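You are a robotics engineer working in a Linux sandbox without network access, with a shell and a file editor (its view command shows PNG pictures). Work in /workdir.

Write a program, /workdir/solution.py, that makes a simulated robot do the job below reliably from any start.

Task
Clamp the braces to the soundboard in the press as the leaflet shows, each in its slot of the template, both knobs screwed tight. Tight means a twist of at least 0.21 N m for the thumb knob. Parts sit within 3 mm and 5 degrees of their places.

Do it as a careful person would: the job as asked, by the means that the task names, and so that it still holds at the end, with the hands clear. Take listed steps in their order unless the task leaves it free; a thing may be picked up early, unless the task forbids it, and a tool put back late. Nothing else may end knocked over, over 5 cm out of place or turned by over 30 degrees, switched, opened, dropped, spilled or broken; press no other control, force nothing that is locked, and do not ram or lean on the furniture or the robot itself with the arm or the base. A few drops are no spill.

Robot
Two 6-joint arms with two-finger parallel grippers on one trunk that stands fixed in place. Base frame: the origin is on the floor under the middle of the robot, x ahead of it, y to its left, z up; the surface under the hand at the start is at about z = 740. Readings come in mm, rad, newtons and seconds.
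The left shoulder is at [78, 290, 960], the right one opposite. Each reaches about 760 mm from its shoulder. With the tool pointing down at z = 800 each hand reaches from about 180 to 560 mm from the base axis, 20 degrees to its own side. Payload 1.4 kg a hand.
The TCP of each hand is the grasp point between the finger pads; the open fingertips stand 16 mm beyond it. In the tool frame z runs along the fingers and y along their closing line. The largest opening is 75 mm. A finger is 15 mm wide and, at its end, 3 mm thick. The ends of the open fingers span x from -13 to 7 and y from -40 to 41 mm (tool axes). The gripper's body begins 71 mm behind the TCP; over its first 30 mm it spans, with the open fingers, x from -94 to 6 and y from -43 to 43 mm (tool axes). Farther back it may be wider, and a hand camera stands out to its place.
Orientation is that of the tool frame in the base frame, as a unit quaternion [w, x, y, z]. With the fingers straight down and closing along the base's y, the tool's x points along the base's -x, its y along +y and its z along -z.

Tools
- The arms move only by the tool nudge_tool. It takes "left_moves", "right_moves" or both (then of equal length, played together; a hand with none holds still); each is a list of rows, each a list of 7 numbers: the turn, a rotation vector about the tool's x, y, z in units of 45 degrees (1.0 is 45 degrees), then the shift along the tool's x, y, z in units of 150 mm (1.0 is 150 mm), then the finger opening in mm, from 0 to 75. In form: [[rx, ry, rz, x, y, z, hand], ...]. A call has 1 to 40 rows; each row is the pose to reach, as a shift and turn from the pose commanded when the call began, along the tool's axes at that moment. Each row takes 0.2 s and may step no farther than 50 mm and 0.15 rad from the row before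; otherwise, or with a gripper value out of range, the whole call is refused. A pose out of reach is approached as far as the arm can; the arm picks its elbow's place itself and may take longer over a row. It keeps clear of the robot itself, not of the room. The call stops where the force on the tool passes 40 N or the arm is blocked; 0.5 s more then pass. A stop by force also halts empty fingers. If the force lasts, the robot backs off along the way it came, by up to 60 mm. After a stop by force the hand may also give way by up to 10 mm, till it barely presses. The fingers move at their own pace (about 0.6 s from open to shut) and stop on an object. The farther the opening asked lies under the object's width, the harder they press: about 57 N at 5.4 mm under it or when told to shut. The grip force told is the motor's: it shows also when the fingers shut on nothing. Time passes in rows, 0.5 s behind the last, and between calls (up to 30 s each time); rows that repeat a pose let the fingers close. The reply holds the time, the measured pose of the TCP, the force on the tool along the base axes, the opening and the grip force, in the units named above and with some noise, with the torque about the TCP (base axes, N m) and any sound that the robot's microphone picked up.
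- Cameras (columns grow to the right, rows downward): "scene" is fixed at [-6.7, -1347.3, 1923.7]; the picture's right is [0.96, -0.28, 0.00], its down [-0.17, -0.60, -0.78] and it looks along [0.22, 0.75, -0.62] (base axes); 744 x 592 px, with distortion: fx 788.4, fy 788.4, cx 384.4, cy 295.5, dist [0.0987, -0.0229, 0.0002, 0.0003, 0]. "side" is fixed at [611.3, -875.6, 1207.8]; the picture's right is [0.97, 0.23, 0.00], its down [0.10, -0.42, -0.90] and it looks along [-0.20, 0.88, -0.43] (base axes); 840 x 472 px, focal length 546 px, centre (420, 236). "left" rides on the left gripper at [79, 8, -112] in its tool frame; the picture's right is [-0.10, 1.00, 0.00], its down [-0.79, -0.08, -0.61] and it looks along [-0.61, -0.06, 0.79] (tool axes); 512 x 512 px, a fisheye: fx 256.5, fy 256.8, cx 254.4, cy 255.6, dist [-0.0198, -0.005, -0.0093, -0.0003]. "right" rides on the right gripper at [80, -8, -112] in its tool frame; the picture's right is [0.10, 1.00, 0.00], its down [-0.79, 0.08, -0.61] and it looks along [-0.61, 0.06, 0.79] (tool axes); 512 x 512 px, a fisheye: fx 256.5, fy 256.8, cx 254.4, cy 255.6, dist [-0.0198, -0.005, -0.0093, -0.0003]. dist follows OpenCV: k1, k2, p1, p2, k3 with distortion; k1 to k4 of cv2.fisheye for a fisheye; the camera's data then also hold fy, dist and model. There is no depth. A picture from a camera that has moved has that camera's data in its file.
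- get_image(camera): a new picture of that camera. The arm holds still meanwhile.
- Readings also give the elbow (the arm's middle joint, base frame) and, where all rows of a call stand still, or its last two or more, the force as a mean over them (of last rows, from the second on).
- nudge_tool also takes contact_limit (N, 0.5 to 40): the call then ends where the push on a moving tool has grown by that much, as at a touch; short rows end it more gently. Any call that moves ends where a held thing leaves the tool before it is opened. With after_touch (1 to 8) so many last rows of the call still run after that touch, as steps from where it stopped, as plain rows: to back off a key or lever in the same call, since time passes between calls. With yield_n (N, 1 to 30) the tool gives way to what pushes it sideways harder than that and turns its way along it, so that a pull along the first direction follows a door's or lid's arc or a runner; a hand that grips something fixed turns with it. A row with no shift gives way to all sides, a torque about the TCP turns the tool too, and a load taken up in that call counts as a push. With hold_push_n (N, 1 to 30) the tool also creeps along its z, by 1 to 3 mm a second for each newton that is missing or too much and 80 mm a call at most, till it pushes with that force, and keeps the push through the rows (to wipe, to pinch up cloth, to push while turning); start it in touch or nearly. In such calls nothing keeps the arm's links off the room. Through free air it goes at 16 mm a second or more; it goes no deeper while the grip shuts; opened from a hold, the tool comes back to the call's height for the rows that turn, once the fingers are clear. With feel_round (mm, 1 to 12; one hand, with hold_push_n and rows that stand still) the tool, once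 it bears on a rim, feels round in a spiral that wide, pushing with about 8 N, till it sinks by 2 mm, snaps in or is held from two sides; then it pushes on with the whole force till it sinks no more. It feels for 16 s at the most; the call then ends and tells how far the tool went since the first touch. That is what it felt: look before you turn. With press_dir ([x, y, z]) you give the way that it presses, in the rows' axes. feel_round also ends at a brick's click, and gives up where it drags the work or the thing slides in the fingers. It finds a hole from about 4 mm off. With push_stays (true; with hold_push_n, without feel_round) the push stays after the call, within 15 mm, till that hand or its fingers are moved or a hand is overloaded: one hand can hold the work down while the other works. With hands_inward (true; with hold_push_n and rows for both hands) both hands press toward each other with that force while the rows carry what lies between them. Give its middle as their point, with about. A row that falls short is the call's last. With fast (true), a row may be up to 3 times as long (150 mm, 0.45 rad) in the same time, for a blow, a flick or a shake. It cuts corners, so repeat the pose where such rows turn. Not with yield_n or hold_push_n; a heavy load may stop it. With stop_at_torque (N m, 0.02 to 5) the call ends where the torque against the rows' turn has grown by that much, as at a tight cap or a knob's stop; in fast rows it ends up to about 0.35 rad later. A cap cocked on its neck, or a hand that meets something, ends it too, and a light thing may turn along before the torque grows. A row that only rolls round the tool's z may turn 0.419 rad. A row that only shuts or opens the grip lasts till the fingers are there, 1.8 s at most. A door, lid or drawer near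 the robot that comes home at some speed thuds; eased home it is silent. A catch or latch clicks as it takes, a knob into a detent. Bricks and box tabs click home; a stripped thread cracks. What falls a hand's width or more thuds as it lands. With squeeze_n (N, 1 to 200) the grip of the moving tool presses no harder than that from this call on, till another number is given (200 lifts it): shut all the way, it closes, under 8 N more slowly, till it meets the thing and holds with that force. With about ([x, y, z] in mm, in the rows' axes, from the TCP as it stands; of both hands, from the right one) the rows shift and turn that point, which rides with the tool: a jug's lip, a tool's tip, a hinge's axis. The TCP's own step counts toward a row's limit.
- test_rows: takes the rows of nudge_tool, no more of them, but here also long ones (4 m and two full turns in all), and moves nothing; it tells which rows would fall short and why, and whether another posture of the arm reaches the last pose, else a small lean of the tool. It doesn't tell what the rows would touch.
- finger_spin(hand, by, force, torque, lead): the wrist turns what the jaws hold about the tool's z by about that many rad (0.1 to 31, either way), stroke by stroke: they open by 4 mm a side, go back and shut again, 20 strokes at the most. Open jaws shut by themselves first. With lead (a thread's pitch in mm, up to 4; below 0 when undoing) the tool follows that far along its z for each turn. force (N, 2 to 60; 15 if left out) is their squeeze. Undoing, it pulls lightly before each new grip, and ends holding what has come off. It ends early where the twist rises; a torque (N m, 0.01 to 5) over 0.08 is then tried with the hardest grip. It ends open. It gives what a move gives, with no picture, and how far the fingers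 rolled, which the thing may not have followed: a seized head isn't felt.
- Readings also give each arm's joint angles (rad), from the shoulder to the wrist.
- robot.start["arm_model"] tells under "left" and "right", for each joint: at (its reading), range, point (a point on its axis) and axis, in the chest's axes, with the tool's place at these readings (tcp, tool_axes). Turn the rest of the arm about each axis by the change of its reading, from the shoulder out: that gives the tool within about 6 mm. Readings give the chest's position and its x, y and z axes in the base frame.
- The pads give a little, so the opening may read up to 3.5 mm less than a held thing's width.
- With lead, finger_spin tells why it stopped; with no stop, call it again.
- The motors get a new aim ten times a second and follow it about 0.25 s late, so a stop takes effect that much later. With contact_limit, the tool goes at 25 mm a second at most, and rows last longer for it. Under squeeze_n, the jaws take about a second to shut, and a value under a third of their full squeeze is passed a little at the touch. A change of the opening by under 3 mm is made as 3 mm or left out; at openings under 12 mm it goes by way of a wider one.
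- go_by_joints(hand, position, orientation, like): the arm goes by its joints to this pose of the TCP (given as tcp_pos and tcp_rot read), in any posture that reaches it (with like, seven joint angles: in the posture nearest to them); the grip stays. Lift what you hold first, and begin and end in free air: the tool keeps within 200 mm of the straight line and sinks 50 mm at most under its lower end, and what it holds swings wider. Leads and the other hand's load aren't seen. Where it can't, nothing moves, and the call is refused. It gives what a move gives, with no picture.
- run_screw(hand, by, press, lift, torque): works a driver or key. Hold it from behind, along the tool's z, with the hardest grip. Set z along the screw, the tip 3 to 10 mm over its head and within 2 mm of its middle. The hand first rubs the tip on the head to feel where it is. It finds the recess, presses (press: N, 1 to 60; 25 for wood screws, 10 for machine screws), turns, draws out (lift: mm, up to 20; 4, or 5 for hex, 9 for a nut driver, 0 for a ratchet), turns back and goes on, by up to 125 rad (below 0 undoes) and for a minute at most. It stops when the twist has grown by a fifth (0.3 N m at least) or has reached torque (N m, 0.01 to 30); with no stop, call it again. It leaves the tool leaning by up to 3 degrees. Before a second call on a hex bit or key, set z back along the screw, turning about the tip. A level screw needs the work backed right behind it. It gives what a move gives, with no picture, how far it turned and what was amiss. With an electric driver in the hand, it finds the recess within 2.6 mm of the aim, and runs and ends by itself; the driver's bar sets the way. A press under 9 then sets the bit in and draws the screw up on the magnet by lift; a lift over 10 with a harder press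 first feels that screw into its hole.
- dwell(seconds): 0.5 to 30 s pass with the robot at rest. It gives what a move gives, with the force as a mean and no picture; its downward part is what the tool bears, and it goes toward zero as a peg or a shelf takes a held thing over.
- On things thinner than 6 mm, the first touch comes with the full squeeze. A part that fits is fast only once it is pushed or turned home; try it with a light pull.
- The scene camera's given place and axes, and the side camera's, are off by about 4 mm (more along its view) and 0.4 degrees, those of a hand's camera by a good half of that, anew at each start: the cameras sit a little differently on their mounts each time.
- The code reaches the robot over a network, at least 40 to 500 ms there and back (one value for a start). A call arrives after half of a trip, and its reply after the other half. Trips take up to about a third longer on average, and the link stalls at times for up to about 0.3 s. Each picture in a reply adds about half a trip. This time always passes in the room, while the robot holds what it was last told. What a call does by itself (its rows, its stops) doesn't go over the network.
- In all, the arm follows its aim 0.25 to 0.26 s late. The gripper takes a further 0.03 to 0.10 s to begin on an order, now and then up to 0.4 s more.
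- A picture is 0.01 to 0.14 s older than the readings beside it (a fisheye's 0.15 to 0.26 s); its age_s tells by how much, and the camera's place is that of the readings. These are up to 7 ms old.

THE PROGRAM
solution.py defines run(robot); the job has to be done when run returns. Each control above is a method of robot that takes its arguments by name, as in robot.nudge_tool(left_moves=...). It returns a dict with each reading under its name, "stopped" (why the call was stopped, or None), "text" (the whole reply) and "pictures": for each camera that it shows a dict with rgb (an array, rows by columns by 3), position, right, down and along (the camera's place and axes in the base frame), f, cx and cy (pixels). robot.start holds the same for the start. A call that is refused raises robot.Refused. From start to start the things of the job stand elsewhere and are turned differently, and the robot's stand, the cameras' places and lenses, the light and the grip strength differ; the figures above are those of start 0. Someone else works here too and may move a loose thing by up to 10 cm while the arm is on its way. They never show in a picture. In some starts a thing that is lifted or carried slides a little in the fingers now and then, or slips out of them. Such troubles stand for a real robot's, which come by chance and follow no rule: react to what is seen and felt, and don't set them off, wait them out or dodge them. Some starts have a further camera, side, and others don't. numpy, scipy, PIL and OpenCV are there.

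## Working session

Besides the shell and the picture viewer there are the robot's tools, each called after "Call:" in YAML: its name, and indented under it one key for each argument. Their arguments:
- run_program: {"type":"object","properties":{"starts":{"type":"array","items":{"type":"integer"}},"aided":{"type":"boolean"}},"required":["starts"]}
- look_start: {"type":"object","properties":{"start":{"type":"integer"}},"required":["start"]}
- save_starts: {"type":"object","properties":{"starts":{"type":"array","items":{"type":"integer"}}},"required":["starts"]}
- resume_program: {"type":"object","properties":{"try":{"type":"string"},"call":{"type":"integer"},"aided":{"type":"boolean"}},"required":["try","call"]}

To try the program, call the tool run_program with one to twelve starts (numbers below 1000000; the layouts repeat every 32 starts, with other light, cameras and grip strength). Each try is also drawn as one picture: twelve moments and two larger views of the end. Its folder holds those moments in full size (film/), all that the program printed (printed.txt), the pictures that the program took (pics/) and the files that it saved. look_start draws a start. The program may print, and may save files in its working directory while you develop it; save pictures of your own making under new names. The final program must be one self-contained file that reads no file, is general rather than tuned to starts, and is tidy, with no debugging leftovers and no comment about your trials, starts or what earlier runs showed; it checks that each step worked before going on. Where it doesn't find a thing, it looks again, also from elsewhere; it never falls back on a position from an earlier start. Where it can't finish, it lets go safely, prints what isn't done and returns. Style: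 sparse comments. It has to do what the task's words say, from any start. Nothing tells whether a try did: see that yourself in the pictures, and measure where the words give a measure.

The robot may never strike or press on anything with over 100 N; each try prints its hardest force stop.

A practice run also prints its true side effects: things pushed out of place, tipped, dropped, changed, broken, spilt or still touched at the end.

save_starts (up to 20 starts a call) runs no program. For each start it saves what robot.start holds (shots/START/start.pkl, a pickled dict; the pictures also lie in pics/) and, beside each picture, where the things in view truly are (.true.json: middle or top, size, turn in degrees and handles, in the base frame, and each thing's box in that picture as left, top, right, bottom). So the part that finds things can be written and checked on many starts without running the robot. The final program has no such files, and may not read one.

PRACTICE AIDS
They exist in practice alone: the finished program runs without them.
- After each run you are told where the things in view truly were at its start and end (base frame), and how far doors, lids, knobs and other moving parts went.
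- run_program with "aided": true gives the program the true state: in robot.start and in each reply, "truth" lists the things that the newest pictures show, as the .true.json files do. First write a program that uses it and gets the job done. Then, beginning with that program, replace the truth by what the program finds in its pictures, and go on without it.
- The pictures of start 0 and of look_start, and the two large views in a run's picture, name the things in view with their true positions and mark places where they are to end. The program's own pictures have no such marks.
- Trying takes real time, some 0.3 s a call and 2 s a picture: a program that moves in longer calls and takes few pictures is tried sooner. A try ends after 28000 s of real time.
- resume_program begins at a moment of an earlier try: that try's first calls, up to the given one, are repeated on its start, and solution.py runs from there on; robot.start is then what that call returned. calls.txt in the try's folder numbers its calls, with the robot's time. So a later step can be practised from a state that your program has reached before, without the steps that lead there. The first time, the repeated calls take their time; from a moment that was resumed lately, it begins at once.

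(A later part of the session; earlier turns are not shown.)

```bash
cd /workdir && cat src/c_shapes.py src/d_arm.py
```

```text
# The gripper

MOUNT = {'left': twist([-0.4965, -0.5479, 1.6022, 79.5, 7.6, -112.1]), 'right': twist([-0.5336, -0.4842, 1.4160, 79.7, -7.8, -112.2])}
FINGER = np.array([[16, -3, 2.6], [6, -12, 4.5], [-12, -29, 8], [-36, -52, 18], [-45, -92, 22], [-71, -92, 25]])  # z, back edge, thickness


def box_points(low, high, step):
    axes = [np.linspace(a, b, max(2, round((b - a) / step) + 1)) for a, b in zip(low, high)]
    P = np.stack(np.meshgrid(*axes), -1).reshape(-1, 3)
    return P[(np.isclose(P, low) | np.isclose(P, high)).any(1)]


def finger_lumps(width):
    lumps = []
    for side in (1, -1):
        for a, b in zip(FINGER, FINGER[1:]):
            levels = np.linspace(a, b, 4)
            lumps.append(np.array([(x, side * (width / 2 + y), z) for z, back, thick in levels
                                   for x in np.linspace(back, 7, 4) for y in (0, thick)]))
    return lumps


BODY = [box_points((-94, -44, -101), (7, 44, -66), 15), box_points((-75, -30, -190), (-13, 30, -101), 30)]
CAMERA = box_points((66, -22, -138), (98, 22, -107), 15)


def finger_edges(width):
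    edges = []
    for side in (1, -1):
        def at(x, y, z):
            return x, side * (width / 2 + y), z
        for a, b, n, out in ((at(6.7, 3.5, 11.5), at(6.7, 7.1, -9), 10, (0, side, 0)), (at(6.7, 11.7, -21.5), at(6.7, 23, -48.5), 10, (0, side, 0)),
                             (at(6.7, .6, 15.2), at(6.7, 1.4, 15.2), 3, UP), (at(-18, 0, -1), at(-38, 1.55, -21.6), 8, (0, -side, 0))):
            edges.append(stroke(a, b, n, (.6, 0, -.8), out, (-.3, -.6, -.1)))
    return sum(edges[1:], edges[0])


def white_balance(pic, hand):
    """Channel gains that take out a hand camera's colour cast, going by the grey of the gripper's body."""
    body = pic.img[cv2.erode(pic.shadow(BODY[:1], inv(MOUNT[hand])), np.ones((25, 25))) & pic.free > 0]
    grey = body[body.max(1) < 1.6 * np.median(body.max(1))].mean(0)
    return np.array([1.05, 1.0, .92]) * grey[1] / grey


def pointing(heading, tilt=0.0, lean=0.0):
    """Tool axes: fingers down with the camera behind, tipped ahead by tilt and to the left by lean."""
    return rz(heading) @ ry(-tilt) @ rx(lean) @ DOWN


# The things

def eared(a, b, r, tip, half, ear_r):
    """Outline of a plate with round corners and an ear at each end."""
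    arc = circle(1, n=24)[:7]
    quarter = np.vstack([[tip - ear_r, half - ear_r] + ear_r * arc, [a, half], [a - r, b - r] + r * arc])
    upper = np.vstack([quarter, quarter[::-1] * [-1, 1]])
    return np.vstack([upper, -upper])


def guitar():
    radii = np.array([118.1, 118.8, 119.3, 118.7, 113.9, 102.7, 84.8, 67.5, 59.6, 55.9, 55.0, 56.1, 59.6, 66.2, 75.1, 86.4, 97.7,
                      107.5, 115.4, 120.7, 122.7, 122.2, 120.5, 119.2, 118.6])
    radii = np.r_[radii, radii[-2::-1]]
    spline = CubicSpline(np.linspace(0, 240, len(radii)), radii, bc_type='periodic')
    return spline(np.arange(240))[:, None] * circle(1, n=240)


def tabbed(body, tip, half):
    upper = body[body[:, 1] > half + 1.5]
    upper = np.vstack([[tip, half], [upper[0, 0], half], upper, [upper[-1, 0], half], [-tip, half]])
    return np.vstack([upper, upper[::-1] * [1, -1]])


def slices(outline, z0, z1, step=12.0):
    """A plate cut into convex lumps."""
    p = np.vstack([resample(outline, 2.0)[0], outline])
    cuts = np.linspace(p[:, 0].min(), p[:, 0].max(), 2 + int(np.ptp(p[:, 0]) / step))
    strips = [p[(p[:, 0] >= a - 1) & (p[:, 0] <= b + 1)] for a, b in zip(cuts, cuts[1:])]
    return [np.vstack([lifted(s, z0), lifted(s, z1)]) for s in strips]


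class Shape:
    """Edges to fit, lumps that hide what is behind, and boxes (x, y, half length, half width, top) to keep clear of."""

    def __init__(self, name, edges, lumps, boxes, outline, top, holes=(), weight=.1, squeeze=30):
        self.name, self.edges, self.lumps, self.boxes = name, edges, lumps, np.array(boxes, float)
        self.outline, self.top, self.holes, self.weight, self.squeeze = outline, top, holes, weight, squeeze
        self.grasps, self.rough = [], []
        self.ends = np.outer([1, -1], [np.clip(outline[:, 0].max(), 20, STUD) if name != 'caul' else STUD, 0, 0])


STUD, STUD_TOP, THREAD_TOP, SHANK_TOP, CAUL_LEVEL, CAUL_TOP = 131.0, 45.0, 35.5, 23.7, 18.0, 28.0
TIGHT = .33  # N m beyond the wrist's friction, well over the .21 that is asked
FOOT = (1.0, 1.5)  # inset and height of the chamfer round a brace's foot
WOOD, PALE = (1, -1, 0), (.7, -.3, 0)
SOUND_HOLE = circle(23, 46)
HOLES = np.array([(STUD, 0, 0), (-STUD, 0, 0)])
STUD_HOLES = [circle(4.4, STUD), circle(4.4, -STUD)]
STUD_LUMPS = [np.vstack([lifted(hole, 0), lifted(hole, STUD_TOP)]) for hole in STUD_HOLES]
SLOTS = {'cross brace': [flat(88, 0, 0, 90 * DEG), flat(10, 0, 0, 90 * DEG)],
         'fan brace': [flat(-45, -34, 0, 7 * DEG), flat(-45, 0), flat(-45, 34, 0, -7 * DEG)],
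         'tail block': [flat(-100, 0, 0, 90 * DEG)]}
SIZES = {'cross brace': (88, 9, 16), 'fan brace': (68, 7, 16), 'tail block': (40, 16, 16)}


def press_shape():
    outline = rect(328, 184)
    edges = ring(rect(327.8, 183.4), -1.25, WOOD, Edges.OUTLINE, 4) + ring(rect(327, 182.7), -21.5, WOOD, Edges.OUTLINE, 4, -1.0)
    edges += ring(circle(23.2, 46), 0, (-.4, -.2, 0)) + ring(guitar(), 0, (.4, .3, 0), Edges.LINE)
    boxes = [(0, 0, 164, 92, 0)] + [(s * x, 0, a, b, top) for s in (1, -1) for x, a, b, top in ((STUD, 4, 4, STUD_TOP), (154, 7, 21, 18))]
    return Shape('press', edges, slices(outline, -21, 0, 40), boxes, outline, 0, [SOUND_HOLE])


def board_shape():
    outline = tabbed(guitar(), 144, 14.1)
    edges = prism(outline, 0, 2, PALE) + ring(circle(22.9, 46.2)[::-1], 2, (.4, .2, 0), step=2.5)
    for hole in STUD_HOLES:
        edges += ring(hole[::-1], 2, (.5, 0, 0), step=1.5)
    return Shape('soundboard', edges, slices(outline, 0, 2), [(0, 0, 120, 85, 2), (0, 0, 144, 14, 2)], outline, 2, [SOUND_HOLE], .5, 25)


def template_shape():
    outline, bright = eared(112, 60, 12.3, 144, 15, 5), (1, -.7, -.2)
    holes = [SOUND_HOLE] + [rect(SIZES[name][0] + 1.4, SIZES[name][1] + 1.4, *S[:2, 3], yaw_of(S)) for name in SLOTS for S in SLOTS[name]]
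    edges = ring(outline, 7, bright)
    for hole in holes + STUD_HOLES:
        edges += ring(hole[::-1], 7, bright, step=2.5)
    return Shape('template', edges, slices(outline, 0, 7), [(0, 0, 112, 60, 7), (0, 0, 144, 15, 7)], outline, 7, holes, 1.8, 55)


def caul_shape():
    handle, haze = rect(170.5, 22), (.8, -.5, .6)
    edges = prism(eared(117.2, 50, 12.4, 160.4, 17, 5), 0, 9.8, haze) + rounded((170.6, 22.1, 24.3), UP * 21.75, 4, (1, -.5, -.5))
    for hole in STUD_HOLES:
        edges += ring(hole[::-1], 9.8, haze, step=1.5)
    boxes = [(0, 0, 117, 50, 10), (0, 0, 160, 17, 10), (0, 0, 86, 11, 34)]
    return Shape('caul', edges, slices(handle, 10, 34, 30), boxes, handle, 30, weight=3.0, squeeze=55)


def block_shape(name, a, b, h):
    outline, hue = rect(a, b), (1, -.55, -.1)
    edges = block(a, b, h - .2, FOOT, hue) if h >= b else block(a, b - .8, h - .2, (.1, .3), hue)
    return Shape(name, edges, [np.vstack([lifted(outline, 0), lifted(outline, h)])], [(0, 0, a / 2, b / 2, h)], outline, h, squeeze=40)


def knob_shape():
    outline = circle(15.7, n=12)
    edges = moulded(circle(14.95), [(0, 5.9), (0, 15.3), (1.5, 17)], (.4, -1, .3), 1.5) + ring(circle(4.1)[::-1], 17, (.3, .3, .3), step=1.0)
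    return Shape('knob', edges, [np.vstack([lifted(outline, 0), lifted(outline, 17)])], [(0, 0, 14, 14, 17)], outline, 17)


def rest_shape():
    outline = rect(164, 80, -15)
    return Shape('rest', None, slices(outline, 0, 24, 60), [(59, 0, 8, 40, 24), (-89, 0, 8, 40, 24), (-15, 0, 70, 15, 10)], outline, 24)


PRESS, BOARD, TEMPLATE, CAUL, KNOB, REST = press_shape(), board_shape(), template_shape(), caul_shape(), knob_shape(), rest_shape()
UPRIGHT = {name: block_shape(name, a, b, h) for name, (a, b, h) in SIZES.items()}
LYING = {name: block_shape(name, a, h, b) for name, (a, b, h) in SIZES.items() if b < h}
SMALL = [KNOB, *UPRIGHT.values(), *LYING.values()]


# The arms

class Model:
    """Where a hand truly is: the read chain with a displaced base, joint offsets, sag, gains and a camera mount."""
    DOUBT = np.r_[np.array([1, 1, 2]) * DEG, 8, 8, 8, np.array([2.5] * 5 + [1, 1, 4, 4] + [.2] * 6 + [.2] * 3) * DEG, .7, .7, .7]
    PLAY = np.array([.13, .04, .04, .06, .13, .13]) * DEG

    def __init__(self, hand):
        self.hand, self.mount = hand, MOUNT[hand]
        self.par, self.cov = np.zeros(len(self.DOUBT)), np.diag(self.DOUBT ** 2)

    def load(self, q):
        """Gravity's torque on each joint, roughly."""
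        T, p, axes = chain(self.hand, q)
        centres = np.array([(p[1] + p[2]) / 2, (p[2] + p[3]) / 2, p[3], p[4] + 40 * T[:3, 2]])
        masses = np.array([[1.2, 1, .4, 1], [0, 1, .4, 1], [0, 0, 0, 1], [0, 0, 0, 1]]) / 1000
        arms = centres[None] - p[1:5, None]
        return np.r_[0, ((axes[1:5, 1:2] * arms[..., 0] - axes[1:5, 0:1] * arms[..., 1]) * masses).sum(1), 0]

    def terms(self, q):
        return np.c_[np.eye(6)[:, 1:], np.diag(self.load(q))[:, 1:5], np.diag(q - [0, .8, 1.3, .7, 1.57, 0])]

    def base(self):
        return shift(*SHOULDER[self.hand]) @ twist(self.par[:6]) @ shift(*-SHOULDER[self.hand])

    def chain(self, q):
        T, p, axes = chain(self.hand, q + self.terms(q) @ self.par[6:-6])
        base = self.base()
        return base @ T, screws(apply(base, p), axes @ base[:3, :3].T)

    def tool(self, q):
        return self.chain(q)[0]

    def eye(self):
        return self.mount @ twist(self.par[-6:])

    def camera(self, q):
        """The camera's pose, its derivatives by the parameters, and its scatter from play, as twists in the room."""
        T, S = self.chain(q)
        T = T @ self.eye()
        J = np.c_[adjoint(shift(*SHOULDER[self.hand])), S @ self.terms(q), adjoint(T)]
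        return T, J, (S * self.PLAY ** 2) @ S.T + carried(spread(.04, .2), T)

    def solve(self, T):
        """The joint readings at which the tool is at T, or as near as the arm gets."""
        q = np.clip(joints(self.hand, T)[0], Q_MIN, Q_MAX)
        for _ in range(3):
            q = np.clip(joints(self.hand, T @ inv(self.tool(q)) @ chain(self.hand, q)[0])[0], Q_MIN, Q_MAX)
        return q


def calibrate(models, views, press):
    """Fits both arms' models and the press's place to views (hand, joints, fit, z); those with a z only tell level and height."""
    n = len(Model.DOUBT)
    prior = np.diag(np.r_[Model.DOUBT, Model.DOUBT, .3, 100, 100] ** -2.0)
    for _ in range(3):
        H, g = prior.copy(), -prior @ np.r_[models['left'].par, models['right'].par, 0, 0, 0]
        for hand, q, fit, z in views:
            T, J, scatter = models[hand].camera(q)
            seen = T @ fit.C
            X = press if z is None else flat(*seen[:2, 3], z, yaw_of(seen))
            A = adjoint(inv(X))
            cov = A @ scatter @ A.T + np.linalg.inv(fit.info + np.linalg.inv(spread(20, 200)))
            if z is not None:
                cov += spread(np.array([.15, .15, 60]), [500, 500, .6])
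            D = np.zeros((6, 2 * n + 3))
            D[:, (0 if hand == 'left' else n):][:, :n] = A @ J
            D[2:5, -3:] = -np.eye(3) * (z is None)
            r, W = untwist(inv(X) @ seen), np.linalg.inv(cov)
            predicted = cov + A @ J @ models[hand].cov @ J.T @ A.T
            W /= max(1, r @ np.linalg.solve(predicted, r) / 20)
            H += D.T @ W @ D
            g -= D.T @ W @ r
        cov = np.linalg.inv(H)
        x = cov @ g
        for hand, at in (('left', 0), ('right', n)):
            models[hand].par += x[at:at + n]
        press = press @ flat(x[-2], x[-1], 0, x[-3])
    cov = np.linalg.inv(H[:-3, :-3])
    models['left'].cov, models['right'].cov = cov[:n, :n], cov[n:, n:]
    return press


class Arm:
    """Moves one arm by its joints and leads each of them past its friction."""
    SCATTER = np.array([.1, .16, .26, .2, .13, .13]) * DEG
    FRICTION, LOAD_FRICTION, SAG = np.array([[.49, .47, .69, .57, .76, .64], [0, .97, 0, 3.9, 5, 0], [0, .22, .22, .9, 5.5, 0]]) * DEG
    GIVE = np.array([0, .56, .85, 4.5, 4.6, 4.5]) * DEG / 1000
    SUBSETS = [np.array(s, bool) for s in itertools.product((0, 1), repeat=6)]

    def __init__(self, robot, hand):
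        self.robot, self.hand, self.model = robot, hand, Model(hand)
        self.drag, self.bias = np.zeros(6), np.zeros(6)
        self.opening, self.held, self.fingers = 75.0, None, []
        self.gains = white_balance(Picture(robot.start['pictures'][hand]), hand)
        self.note(robot.start)
        self.aim = self.q.copy()

    def note(self, reply):
        q = np.array(reply[self.hand + '_joint angles'], float)[[0, 1, 3, 4, 5, 6]]
        T, points, axes = chain(self.hand, q)
        J = np.cross(axes, T[:3, 3] - points).T
        miss = reply[self.hand + '_tcp_pos'] - T[:3, 3]
        self.q = q + np.linalg.solve(J.T @ J + np.eye(6) * 300 ** 2, J.T @ miss)
        self.width = float(reply[self.hand + '_width'])
        self.force, self.torque = np.array(reply[self.hand + '_force']), np.array(reply[self.hand + '_ft_torque'])

    def tool(self):
        return self.model.tool(self.q)

    def stretched(self):
        """Whether the elbow is so nearly straight that it is slow to take up a new aim."""
        return self.q[2] < CRANK + 36 * DEG

    def holds(self):
        return bool(self.held) and self.width > self.held.grasp.span - 5

    def twist_about(self, point):
        """The torque on the tool about the vertical through a point."""
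        return self.torque[2] + np.cross(self.tool()[:3, 3] - point, self.force)[2] / 1000

    def anchor(self):
        """Sets the commanded pose to the present one; only in free air."""
        q = np.clip(self.q, Q_MIN, Q_MAX)
        T = chain(self.hand, q)[0]
        x, y, z, w = Rotation.from_matrix(T[:3, :3]).as_quat().tolist()
        self.note(self.robot.go_by_joints(hand=self.hand, position=T[:3, 3].tolist(), orientation=[w, x, y, z], like=np.insert(q, 2, 0).tolist()))
        self.aim = q

    def send(self, aims, pace=1.0, **options):
        """Plays joint aims, with rows in between where a step would be too long."""
        path, last = [], self.aim
        for aim in np.clip(aims, Q_MIN, Q_MAX):
            poses = [chain(self.hand, q)[0] for q in np.linspace(last, aim, 5)]
            steps = np.array([untwist(inv(a) @ b) for a, b in zip(poses, poses[1:])])
            n = 4 * max(np.linalg.norm(steps[:, :3], axis=1).max() / .135, np.linalg.norm(steps[:, 3:], axis=1).max() / 44) / pace
            path += list(np.linspace(last, aim, int(n) + 2)[1:])
            last = aim
        while path:
            back, rows = inv(chain(self.hand, self.aim)[0]), []
            for q in path[:40]:
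                x = untwist(back @ chain(self.hand, q)[0])
                if np.linalg.norm(x[:3]) > 2.9:
                    break
                rows.append([*(x[:3] / (45 * DEG)).tolist(), *(x[3:] / 150).tolist(), float(self.opening)])
            reply = self.robot.nudge_tool(**{self.hand + '_moves': rows}, **options)
            self.note(reply)
            self.aim, path = path[len(rows) - 1], path[len(rows):]
            if reply['stopped'] or 'out of reach' in reply['text']:
                self.aim = self.q.copy()
                raise Trouble(f"the {self.hand} arm was stopped: {reply['stopped'] or 'out of reach'}")

    def led(self, q, way=0):
        """The aim that drags the joints to q while they move the given way, or rests them there."""
        load = self.model.load(q)
        aim = q + way * (self.FRICTION + self.LOAD_FRICTION * np.abs(load) + self.drag) - self.SAG * load + self.bias
        if self.held:
            T, points, axes = chain(self.hand, q)
            aim += self.GIVE * self.held.shape.weight * np.cross(axes, (T @ self.held.X)[:3, 3] - points)[:, 2]
        return aim

    def leading(self, path):
        """Aims for joint waypoints, with the friction taken up beforehand."""
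        aims, last = [], self.q
        for q in path:
            way = np.sign(q - last) * (np.abs(q - last) > .02 * DEG)
            aims += [self.led(last + (q - last) * .02, way), self.led(q, way)]
            last = q
        return aims, way

    def follow(self, path, pace=1.0, learn=True):
        start, (aims, way), repeats = self.q, self.leading(path), 3 if self.stretched() else 1
        self.send(aims + [aims[-1]] * repeats + [self.led(path[-1])] * repeats, pace)
        if learn:
            stuck = np.abs(self.q - start) < .3 * np.abs(path[-1] - start)
            miss = np.clip(path[-1] - self.q + .15 * DEG * way * stuck, -.5 * DEG, .5 * DEG)
            self.drag = np.clip(self.drag + .12 * miss * way, -.25 * DEG, .6 * DEG)
            self.bias = np.clip(self.bias + .18 * miss * np.abs(way), -DEG, DEG)

    def relax(self):
        """Stops pushing on whatever is in the way."""
        self.send([self.led(self.q)] * 2)

    def line(self, T, step=25.0):
        start = self.tool()
        turn, move = rvec(T[:3, :3] @ start[:3, :3].T), T[:3, 3] - start[:3, 3]
        n = 1 + int(max(np.linalg.norm(move) / step, np.linalg.norm(turn) / .2))
        return [self.model.solve(pose(rot(turn * k / n) @ start[:3, :3], start[:3, 3] + move * k / n)) for k in range(1, n + 1)]

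    def rise(self, height, pace=.25):
        self.follow(self.line(shift(z=height) @ self.tool()), pace)

    def dipped(self, q, depth):
        """The joint angles that put the tool lower by the shoulder alone."""
        T, S = self.model.chain(q)
        return q - np.eye(6)[1] * depth / (adjoint(shift(*-T[:3, 3])) @ S)[5, 1]

    def motion(self, points):
        """Where points of the tool's frame are, how they move with the joints, and how the tool turns."""
        T, S = self.model.chain(self.q)
        P = apply(T, points)
        return P, np.stack([S[3:] + np.cross(S[:3].T, p).T for p in P]), S[:3]

    def mend(self, measure, within, tries):
        """Creeps, by the joints that do it best, till the error is small; measure gives it with its derivative."""
        for k in range(tries):
            error, J = measure()
            if np.linalg.norm(error) < within * (1 + .6 * k / tries):
                break
            options = []
            for use in self.SUBSETS[1:]:
                step = np.zeros(6)
                step[use] = np.linalg.solve(J[:, use].T @ J[:, use] + np.eye(use.sum()) * 60, J[:, use].T @ error)
                step = np.clip(self.q + step, Q_MIN, Q_MAX) - self.q
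                options.append((np.sum((error - J @ step) ** 2) + .6 * np.sum((J[:, use] * self.SCATTER[use]) ** 2), step))
            left, step = min(options, key=lambda o: o[0])
            if left > error @ error:
                break
            self.follow([self.q + step], .3)

    def settle(self, goal, within=1.0, weights=(.4, .4, .5, 1, 1, .8), tries=4):
        """Brings the fingertips to their place; the weights are per degree and per mm."""
        tip, W = np.array([[0, 0, 12.0]]), np.asarray(weights) / [DEG, DEG, DEG, 1, 1, 1]

        def measure():
            P, J, turn = self.motion(tip)
            return W * np.r_[rvec(goal[:3, :3] @ self.tool()[:3, :3].T), (apply(goal, tip) - P)[0]], W[:, None] * np.vstack([turn, J[0]])

        self.mend(measure, within, tries)

    def grip(self, opening, **options):
        self.opening = float(np.clip(opening, 0, 75))
        self.send([self.aim if self.stretched() else self.led(self.q)] * 2, **options)

    def look(self):
        """A picture from this hand's camera, with the gripper masked."""
        pic = Picture(self.robot.get_image(camera=self.hand)['pictures'][self.hand], self.gains)
        pic.q, pic.hand = self.q.copy(), self.hand
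        if self.width > 70 and len(self.fingers) < 7:
            self.learn_mount(pic)
        self.place_camera(pic)
        return pic.without(pic.shadow(finger_lumps(self.width) + BODY, inv(self.model.mount), 2))

    def place_camera(self, pic):
        pic.T, J, scatter = self.model.camera(pic.q)
        pic.cov = J @ self.model.cov @ J.T + scatter

    def learn_mount(self, pic):
        mount = MOUNT[self.hand]
        fit = Fit(pic, finger_edges(self.width), inv(mount), carried(spread(.2, 1.7), mount))
        if fit.share > .7:
            self.fingers.append(untwist(mount @ fit.C))
            self.model.mount = inv(twist(np.median(self.fingers, 0))) @ mount
```

```bash
cd /workdir && cat src/e_find.py src/f_bench.py
```

```text
# Finding things

def table_green(pic):
    img = pic.img[pic.free > 0]
    green = img[(img[:, 1] > 1.12 * img[:, 0]) & (img[:, 1] > 1.05 * img[:, 2])]
    return np.median(green, 0) if len(green) > 300 else np.array([55.0, 85.0, 60.0])


def ramp(value, middle, half):
    return np.clip((value - middle) / half, -1, 1)


def orange(img, green):
    return ramp((img[..., 0] - img[..., 1]) / (img[..., 0] + img[..., 1] + 30), .24, .06)


def wooden(img, green):
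    return np.minimum(ramp((img[..., 0] - img[..., 1]) / green[1], .12, .12), -orange(img, green))


def stencil(shape, yaw, cell):
    """Weights that like the shape's colour within its outline and dislike it around and in its holes."""
    half = int((np.linalg.norm(shape.outline, axis=1).max() + 16) / cell)

    def filled(polys):
        mask = np.zeros((2 * half + 1,) * 2, np.uint8)
        cv2.fillPoly(mask, [np.round((p @ rz(yaw)[:2, :2].T / cell + half) * 8).astype(np.int32) for p in polys], 1, shift=3)
        return mask

    body, holes = filled([shape.outline]), filled(shape.holes)
    around = cv2.dilate(body, np.ones((7, 7), np.uint8)) - body
    return sum(k * m.astype(np.float32) / max(1, m.sum()) for k, m in ((.5, body - holes), (-.35, around), (-.15, holes)))


def guesses(pic, shape, z, cue, count=4, cell=4.0):
    """The most likely level poses of a large thing that stands at height z."""
    xs, ys = np.arange(100, 900, cell), np.arange(-760, 760, cell)
    img, seen = pic.ortho(shift(z=z + shape.top), xs, ys)
    votes = (cue(img, table_green(pic)) * seen).astype(np.float32)
    found = []
    for yaw in np.arange(0, 360, 6) * DEG:
        _, score, _, (i, j) = cv2.minMaxLoc(cv2.filter2D(votes, -1, stencil(shape, yaw, cell), borderType=cv2.BORDER_CONSTANT))
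        found.append((score, flat(xs[i], ys[j], z, yaw)))
    best = []
    for score, X in sorted(found, key=lambda f: -f[0]):
        if score > .3 and all(apart(X, B) > 25 or abs(yaw_of(inv(B) @ X)) > 20 * DEG for B in best):
            best.append(X)
    return best[:count]


def fit_at(pic, edges, X, doubt):
    """Fits edges near the pose X in the room; the fit's X is the pose as this arm's model sees it."""
    fit = Fit(pic, edges, inv(pic.T) @ X, doubt + carried(pic.cov, inv(X)))
    fit.X = pic.T @ fit.C
    return fit


def on_table(move, turn, height=.3):
    return spread(np.array([.1, .1, turn]), np.array([move, move, height]))


def levelled(X, z):
    return flat(X[0, 3], X[1, 3], z, yaw_of(X))


def search(pic, shape, z, cue):
    fits = [fit_at(pic, shape.edges, X, on_table(5, 3)) for X in guesses(pic, shape, z, cue)]
    fits = [f for f in fits if f.share > .55 and f.good > .25 * len(shape.edges.P) / 2]
    return max(fits, key=lambda f: f.good * f.share, default=None)


# Redness and blueness of the things, as logarithms against the mat's colour.
PALETTE = {'mat': [(0, 0), (.06, -.08)], 'knob': [(.24, .17)], 'holder': [(.45, .12), (.56, .04)], 'template': [(1.15, -.9)],
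           'cross brace': [(.38, -.12), (.46, -.27)], 'fan brace': [(.62, -.23), (.69, -.38), (.78, -.6)],
           'tail block': [(.8, -.05), (.92, -.18), (1.02, -.35)]}


def stuff(pic):
    """For each name in the palette, the pixels that have its colour."""
    img = np.log((cv2.GaussianBlur(pic.img, (0, 0), .9) + 4) / (table_green(pic) + 4)).astype(np.float32)
    red, blue = img[..., 0] - img[..., 1], img[..., 2] - img[..., 1]
    gaps = np.array([np.min([(red - r) ** 2 + (blue - b) ** 2 for r, b in hues], 0) for hues in PALETTE.values()])
    nearest = gaps.argmin(0)
    masks = {name: (nearest == k).astype(np.uint8) for k, name in enumerate(PALETTE)}
    masks['knob'] &= img[..., 1] < 0
    return masks


def moments(pic, pixels, z):
    """Level pose, length and width of a patch that is taken to lie at height z."""
    P = pic.on_plane(pixels, z)[:, :2]
    spreads, axes = np.linalg.eigh(np.cov(P.T))
    return flat(*P.mean(0), z, np.arctan2(axes[1, 1], axes[0, 1])), *np.sqrt(12 * np.abs(spreads[::-1]))


def patches(pic, mask):
    mask = cv2.morphologyEx(cv2.morphologyEx(mask, cv2.MORPH_OPEN, np.ones((3, 3))), cv2.MORPH_CLOSE, np.ones((5, 5)))
    count, labels, stats, _ = cv2.connectedComponentsWithStats(mask & pic.free, connectivity=4)
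    return [(labels == k).astype(np.uint8) for k in range(1, count) if 50 < stats[k, 4] < 20000]


def judged(pic, masks, shape, fit):
    """Gives a fit its merit: how well the shape's colour fills its silhouette and ends there, and how its top's edges agree."""
    body = pic.shadow(shape.lumps, fit.C)
    inner, rim, outer = (op(body, np.ones((k, k))) & pic.free for op, k in ((cv2.erode, 3), (cv2.dilate, 5), (cv2.dilate, 11)))
    fit.shape, fit.merit, around = shape, 0.0, outer - rim
    if fit.good >= 15 and inner.sum() > 20:
        filled, spilt = ((masks[shape.name] & part).sum() / inner.sum() for part in (inner, around))
        top = fit.hits[shape.edges.P[fit.seen, 2] > shape.top - 1]
        fit.merit = (.55 * filled + .35 * top.sum() / max(1, len(top)) + .1 * fit.share - 1.5 * spilt) * (.35 + .65 * (body & pic.free).sum() / body.sum())
        ground = masks['mat'] if shape is KNOB else masks['mat'] | masks['holder']
        fit.merit *= min(1, .3 + (ground & around).sum() / max(1, around.sum()))
    return fit


def fit_patch(pic, masks, shape, patch):
    """Fits a small part, on the mat or in the holder, to a patch of its colour."""
    around = cv2.dilate(patch, np.ones((9, 9)))
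    in_holder = shape.name in SIZES and (around & masks['holder']).sum() > 1.5 * (around & masks['mat']).sum()
    z, doubt = (TABLE + 4, 1.2) if in_holder else (TABLE, .4)
    goal = moments(pic, cv2.findNonZero(patch), z + shape.top / 2)[0]
    X = levelled(goal, z)
    for _ in range(3):
        body = pic.shadow(shape.lumps, inv(pic.T) @ X) & pic.free
        if body.sum() > 20:
            now = moments(pic, cv2.findNonZero(body), z + shape.top / 2)[0]
            turn = (yaw_of(goal) - yaw_of(now) + np.pi / 2) % np.pi - np.pi / 2
            X = shift(*goal[:3, 3] - now[:3, 3]) @ X @ flat(yaw=turn * (shape is not KNOB))
    return judged(pic, masks, shape, fit_at(pic, shape.edges, X, on_table(1.5, 2, doubt)))


def foot_side(pic, fit, shape):
    """Whether a lying brace, seen from its side, has its foot towards +y or -y: the chamfer there makes a second crease."""
    eye, ys, misfits = inv(fit.C)[:3, 3], np.arange(-11, 12.5, .25), {}
    near, run = np.sign(eye[1]), (abs(eye[1]) - 8) / (eye[2] - shape.top)
    profile = pic.ortho(fit.X @ shift(z=shape.top), np.arange(-24, 25.), near * ys)[0].mean(1)
    for foot, steps in ((near, [-7.7, 8.3 - FOOT[1], 8.1 + FOOT[0] * run]), (-near, [-7.5, 8.1])):
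        bands = [np.c_[np.ones(len(ys)), np.tanh((ys[:, None] - steps - offset) / blur)] for offset in np.arange(-2, 2, .1) for blur in (.7, .9, 1.1, 1.3)]
        misfits[foot] = len(steps) * min(np.linalg.lstsq(B, profile, rcond=None)[1].sum() for B in bands)
    return min(misfits, key=misfits.get)


def find_small(pic, masks):
    fits = []
    for name in [KNOB.name, *SIZES]:
        for patch in patches(pic, masks[name]):
            X, length, width = moments(pic, cv2.findNonZero(patch), TABLE + 10)
            if X[0, 3] > 170 and np.linalg.norm(pic.T[:3, 3] - X[:3, 3]) < 480 and width < 55:
                fits += [fit_patch(pic, masks, s, patch) for s in SMALL if s.name == name and .45 < length / np.ptp(s.outline[:, 0]) < 1.9]
    kept = []
    for fit in sorted(fits, key=lambda f: -f.merit):
        if fit.merit > .55 and all(apart(fit.X, k.X) > 14 for k in kept):
            kept.append(fit)
    return kept


def stray(pic, X):
    """The level pose of a brace that covers the orange of the template at X; None if none does."""
    xs, ys, top = np.arange(-106, 107.), np.arange(-55, 56.), X @ shift(z=TEMPLATE.top)
    img, seen = pic.without(pic.shadow(STUD_LUMPS, inv(pic.T) @ X, 3)).ortho(top, xs, ys)
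    holes = np.zeros(seen.shape, np.uint8)
    cv2.fillPoly(holes, [np.round((hole - (xs[0], ys[0])) * 8).astype(np.int32) for hole in TEMPLATE.holes], 1, shift=3)
    bare = seen & (cv2.dilate(holes, np.ones((3, 3))) == 0)
    pale = np.log((img[..., 1] + img[..., 2] + 8) / (img[..., 0] + 8))
    odd = bare & ((pale > np.median(pale[bare]) + .2) | (img[..., 0] < .4 * np.median(img[bare, 0])))
    odd = cv2.morphologyEx(odd.astype(np.uint8), cv2.MORPH_OPEN, np.ones((2, 2)))
    labels = cv2.connectedComponents(cv2.dilate(odd, np.ones((13, 13))))[1] * odd
    if odd.sum() < 40:
        return None
    rows, columns = np.nonzero(labels == 1 + np.bincount(labels.ravel())[1:].argmax())
    uv = pic.project(apply(top, np.c_[xs[columns], ys[rows], 0 * rows]))
    return levelled(moments(pic, uv, top[2, 3] + 6)[0], top[2, 3])


# The bench

class Thing:
    def __init__(self, shape, X, trust=1.0):
        self.shape, self.X, self.origin, self.trust = shape, X, X, trust

    def top(self):
        return self.X[2, 3] + self.shape.top

    def boxes(self):
        B = self.shape.boxes
        centres = apply(self.X, np.c_[B[:, :2], B[:, 4]])
        return np.c_[centres[:, :2], np.full(len(B), yaw_of(self.X)), B[:, 2:4], centres[:, 2]]


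MAP_X, MAP_Y = np.arange(200, 800, 4.0), np.arange(-700, 700, 4.0)
PLINTH = np.array([[0, 0, 0, 183, 438, 890], [60, 300, 0, 75, 75, 1050], [60, -300, 0, 75, 75, 1050]])


def clearance(points, boxes, floor=TABLE):
    """The least distance of points from the floor and from upright boxes (x, y, yaw, half length, half width, top)."""
    d = points[:, None, :2] - boxes[:, :2]
    c, s = np.cos(boxes[:, 2]), np.sin(boxes[:, 2])
    outside = np.stack([np.abs(d[..., 0] * c + d[..., 1] * s) - boxes[:, 3], np.abs(d[..., 1] * c - d[..., 0] * s) - boxes[:, 4], points[:, 2:] - boxes[:, 5]])
    gap = np.linalg.norm(np.maximum(outside, 0), axis=0) + np.minimum(outside.max(0), 0)
    return min(gap.min(initial=1e3), points[:, 2].min() - floor)


def hand_points(opening):
    return np.vstack(finger_lumps(opening) + BODY + [CAMERA])


def bearing(hand, point):
    return np.arctan2(point[1] - SHOULDER[hand][1], point[0] - SHOULDER[hand][0])


class Bench:
    """What is known of the table, and how the arms get about and look at it."""

    def __init__(self, robot):
        self.arms = {hand: Arm(robot, hand) for hand in SIDE}
        self.things, self.stack, self.views, self.rests, self.press, self.busy = [], [], [], {}, None, None
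        self.models = [arm.model for arm in self.arms.values()]
        self.mat = np.zeros((len(MAP_Y), len(MAP_X)), bool)

    def boxes(self, but=()):
        return np.vstack([PLINTH] + [t.boxes() for t in self.things if t not in but])

    def forget(self, *things):
        self.things = [t for t in self.things if t not in things]

    def arm(self, hand):
        """The arm that is to work now; the other one makes room."""
        if self.busy not in (None, hand):
            self.park(self.arms[self.busy])
        self.busy = hand
        return self.arms[hand]

    def nearer(self, point):
        return self.arm('left' if point[1] > 0 else 'right')

    def park(self, arm):
        side = SIDE[arm.hand]
        self.travel(arm, arm.model.solve(pose(pointing(side * 45 * DEG), (270, side * 510, 940))))

    def travel(self, arm, q, pace=1.0):
        """Goes to joint angles by a way that is high enough."""
        points = hand_points(arm.opening)
        if arm.held:
            points = np.vstack([points, apply(arm.held.X, np.vstack(arm.held.shape.lumps)[::3])])
        boxes, floor = self.boxes(), TABLE + (35 if self.press else 80)

        def above(q, lift):
            return arm.model.solve(shift(z=lift) @ arm.model.tool(q)) if lift else q

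        def room(q):
            return clearance(apply(arm.model.tool(q), points), boxes, floor)

        ends = [next((above(end, lift) for lift in range(0, 160, 10) if room(above(end, lift)) > 22), end) for end in (arm.q, q)]
        for lift in range(0, 150, 20):
            a, b = above(ends[0], lift), above(ends[1], lift)
            if min(room(between) for between in np.linspace(a, b, 3 + int(np.abs(a - b).max() / .08))) > 18:
                break
        path, last = [], arm.q
        for q in (ends[0], a, b, ends[1], q):
            if np.abs(q - last).max() > 1e-4:
                way = np.sign(q - last) * (np.abs(q - last) > .5 * DEG)
                path.append(arm.led(q, way))
                last = q
        arm.send(path + path[-1:] * 2 + [arm.led(last)], pace)

    def view(self, arm, point, far=330.0, tilt=0.0, turn=0.0, lean=0.0):
        """Takes a picture of a point from that far off; angles in degrees from the arm's own direction."""
        x, y = self.press.X[:2, 3] if self.press else (485, 0)
        shunned = np.vstack([PLINTH, [x + 290, y, 0, 110, 340, TABLE + 265]])  # the leaflet stands behind the press

        def flaw(T):
            q, spare = joints(arm.hand, T)
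            return max(0, 10 - spare) + max(0, q[3] - Q_MAX[3]) / DEG + max(0, 25 - clearance(apply(T, hand_points(75)), shunned))

        turns = [pointing(bearing(arm.hand, point), angle * DEG, lean * DEG) @ rz(-turn * DEG) for angle in [*np.arange(tilt, 50, 5), -10, -20]]
        poses = [pose(R, point - R @ (MOUNT[arm.hand][:3, 3] + far * np.array([-.17, 0, .985]))) for R in turns]
        self.travel(arm, arm.model.solve(min(poses, key=flaw)))
        return arm.look()

    def learn(self, pic, fit, z=None):
        self.views.append((pic.hand, pic.q, fit, z))
        self.press.X = calibrate({hand: arm.model for hand, arm in self.arms.items()}, self.views, self.press.X)
        self.arms[pic.hand].place_camera(pic)
        fit.X = pic.T @ fit.C

    def find(self, arm, shape, z, cue, places):
        for place in places:
            pic = self.view(arm, np.array([*place, z]), 350, 10)
            fit = search(pic, shape, z, cue)
            if fit:
                return pic, fit
        raise Trouble(f'the {shape.name} is not to be seen')

    def find_press(self):
        """Finds the press, and calibrates both arms on views of it."""
        for arm in self.arms.values():
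            arm.anchor()
            self.park(arm)
        for hand, side in SIDE.items():
            arm = self.arm(hand)
            places = [(x, y * side) for y in (30, 200, -130) for x in (520, 400, 620)]
            pic, fit = self.find(arm, PRESS, TABLE + 24, wooden, ([self.press.X[:2, 3]] if self.press else []) + places)
            if not self.press:
                self.press = Thing(PRESS, levelled(fit.X, TABLE + 24))
                self.things.append(self.press)
            self.learn(pic, fit)
            for far, tilt, turn, lean, y in ((270, 5, -65, 0, 0), (240, 25, -25, 18, -30), (250, 0, 0, 0, 80), (240, 30, 30, -18, 0), (270, 5, 65, 0, 30)):
                pic = self.view(arm, self.press.X[:3, 3] + [0, y * side, 0], far, tilt, turn, lean)
                fit = fit_at(pic, PRESS.edges, self.press.X, on_table(1, .3))
                if fit.share > .7 and fit.good > 150:
                    self.learn(pic, fit)

    def uncovered(self, pic, things, grow=2):
        arm = self.arms[pic.hand]
        for thing in things:
            C = inv(arm.model.eye()) @ thing.X if thing is arm.held else inv(pic.T) @ thing.X
            pic = pic.without(pic.shadow(thing.shape.lumps, C, grow))
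        return pic

    def loose(self, name=None):
        return [t for t in self.things if t.shape in SMALL and t not in self.stack and name in (None, t.shape.name)]

    def scan(self, arm, point, far=290.0, tilt=0.0, turn=0.0):
        """Looks at a place for free mat and for small parts; gives those that it sees."""
        pic = self.view(arm, np.array([*point[:2], TABLE + 8]), far, tilt, turn)
        masks = stuff(pic)
        self.mat |= pic.without(1 - masks['mat']).ortho(shift(z=TABLE), MAP_X, MAP_Y)[1]
        pic = self.uncovered(pic, [t for t in self.things if t not in self.loose()], 3)
        found = []
        for fit in find_small(pic, masks):
            thing = Thing(fit.shape, fit.X, fit.merit - np.linalg.norm(fit.C[:3, 3]) / 2500)
            rivals = [t for t in self.loose() if apart(t.X, thing.X) < 22]
            if all(t.trust < thing.trust for t in rivals):
                self.forget(*rivals)
                self.things.append(thing)
                found.append(thing)
        return found

    def spots(self, thing):
        """Poses where a thing could be put down: a plate on its rest or crosswise on the press, a small part on the free mat."""
        shape, spots = thing.shape, []
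        rim = lifted(resample(shape.outline, 15)[0], 0)
        if shape in self.rests:
            spots = [self.rests[shape].X @ flat(x, 0, REST.top, yaw * DEG) for x in (0, -30, -55) for yaw in (0, 20, -20)]
            spots = [X for X in spots if clearance(apply(X, rim), self.press.boxes()) > 6]
        if shape is TEMPLATE:
            spots += [self.press.X @ flat(0, 25, BOARD.top, yaw * DEG) for yaw in (-50, -70, -90)]
        if shape in SMALL:
            room, boxes = cv2.distanceTransform(self.mat.astype(np.uint8), cv2.DIST_L2, 5) * 4, self.boxes([thing])
            for x, y, yaw in itertools.product(MAP_X[15:110:8], MAP_Y[25:-25:8], np.arange(0, 60 if shape is KNOB else 360, 20) * DEG):
                P = apply(flat(x, y, TABLE + 5, yaw), rim)
                if room[tuple(((P[:, 1::-1] - (MAP_Y[0], MAP_X[0])) // 4).astype(int).T)].min() > 21 and clearance(P, boxes, 0) > 21:
                    spots.append(flat(x, y, TABLE, yaw))
        return spots
```

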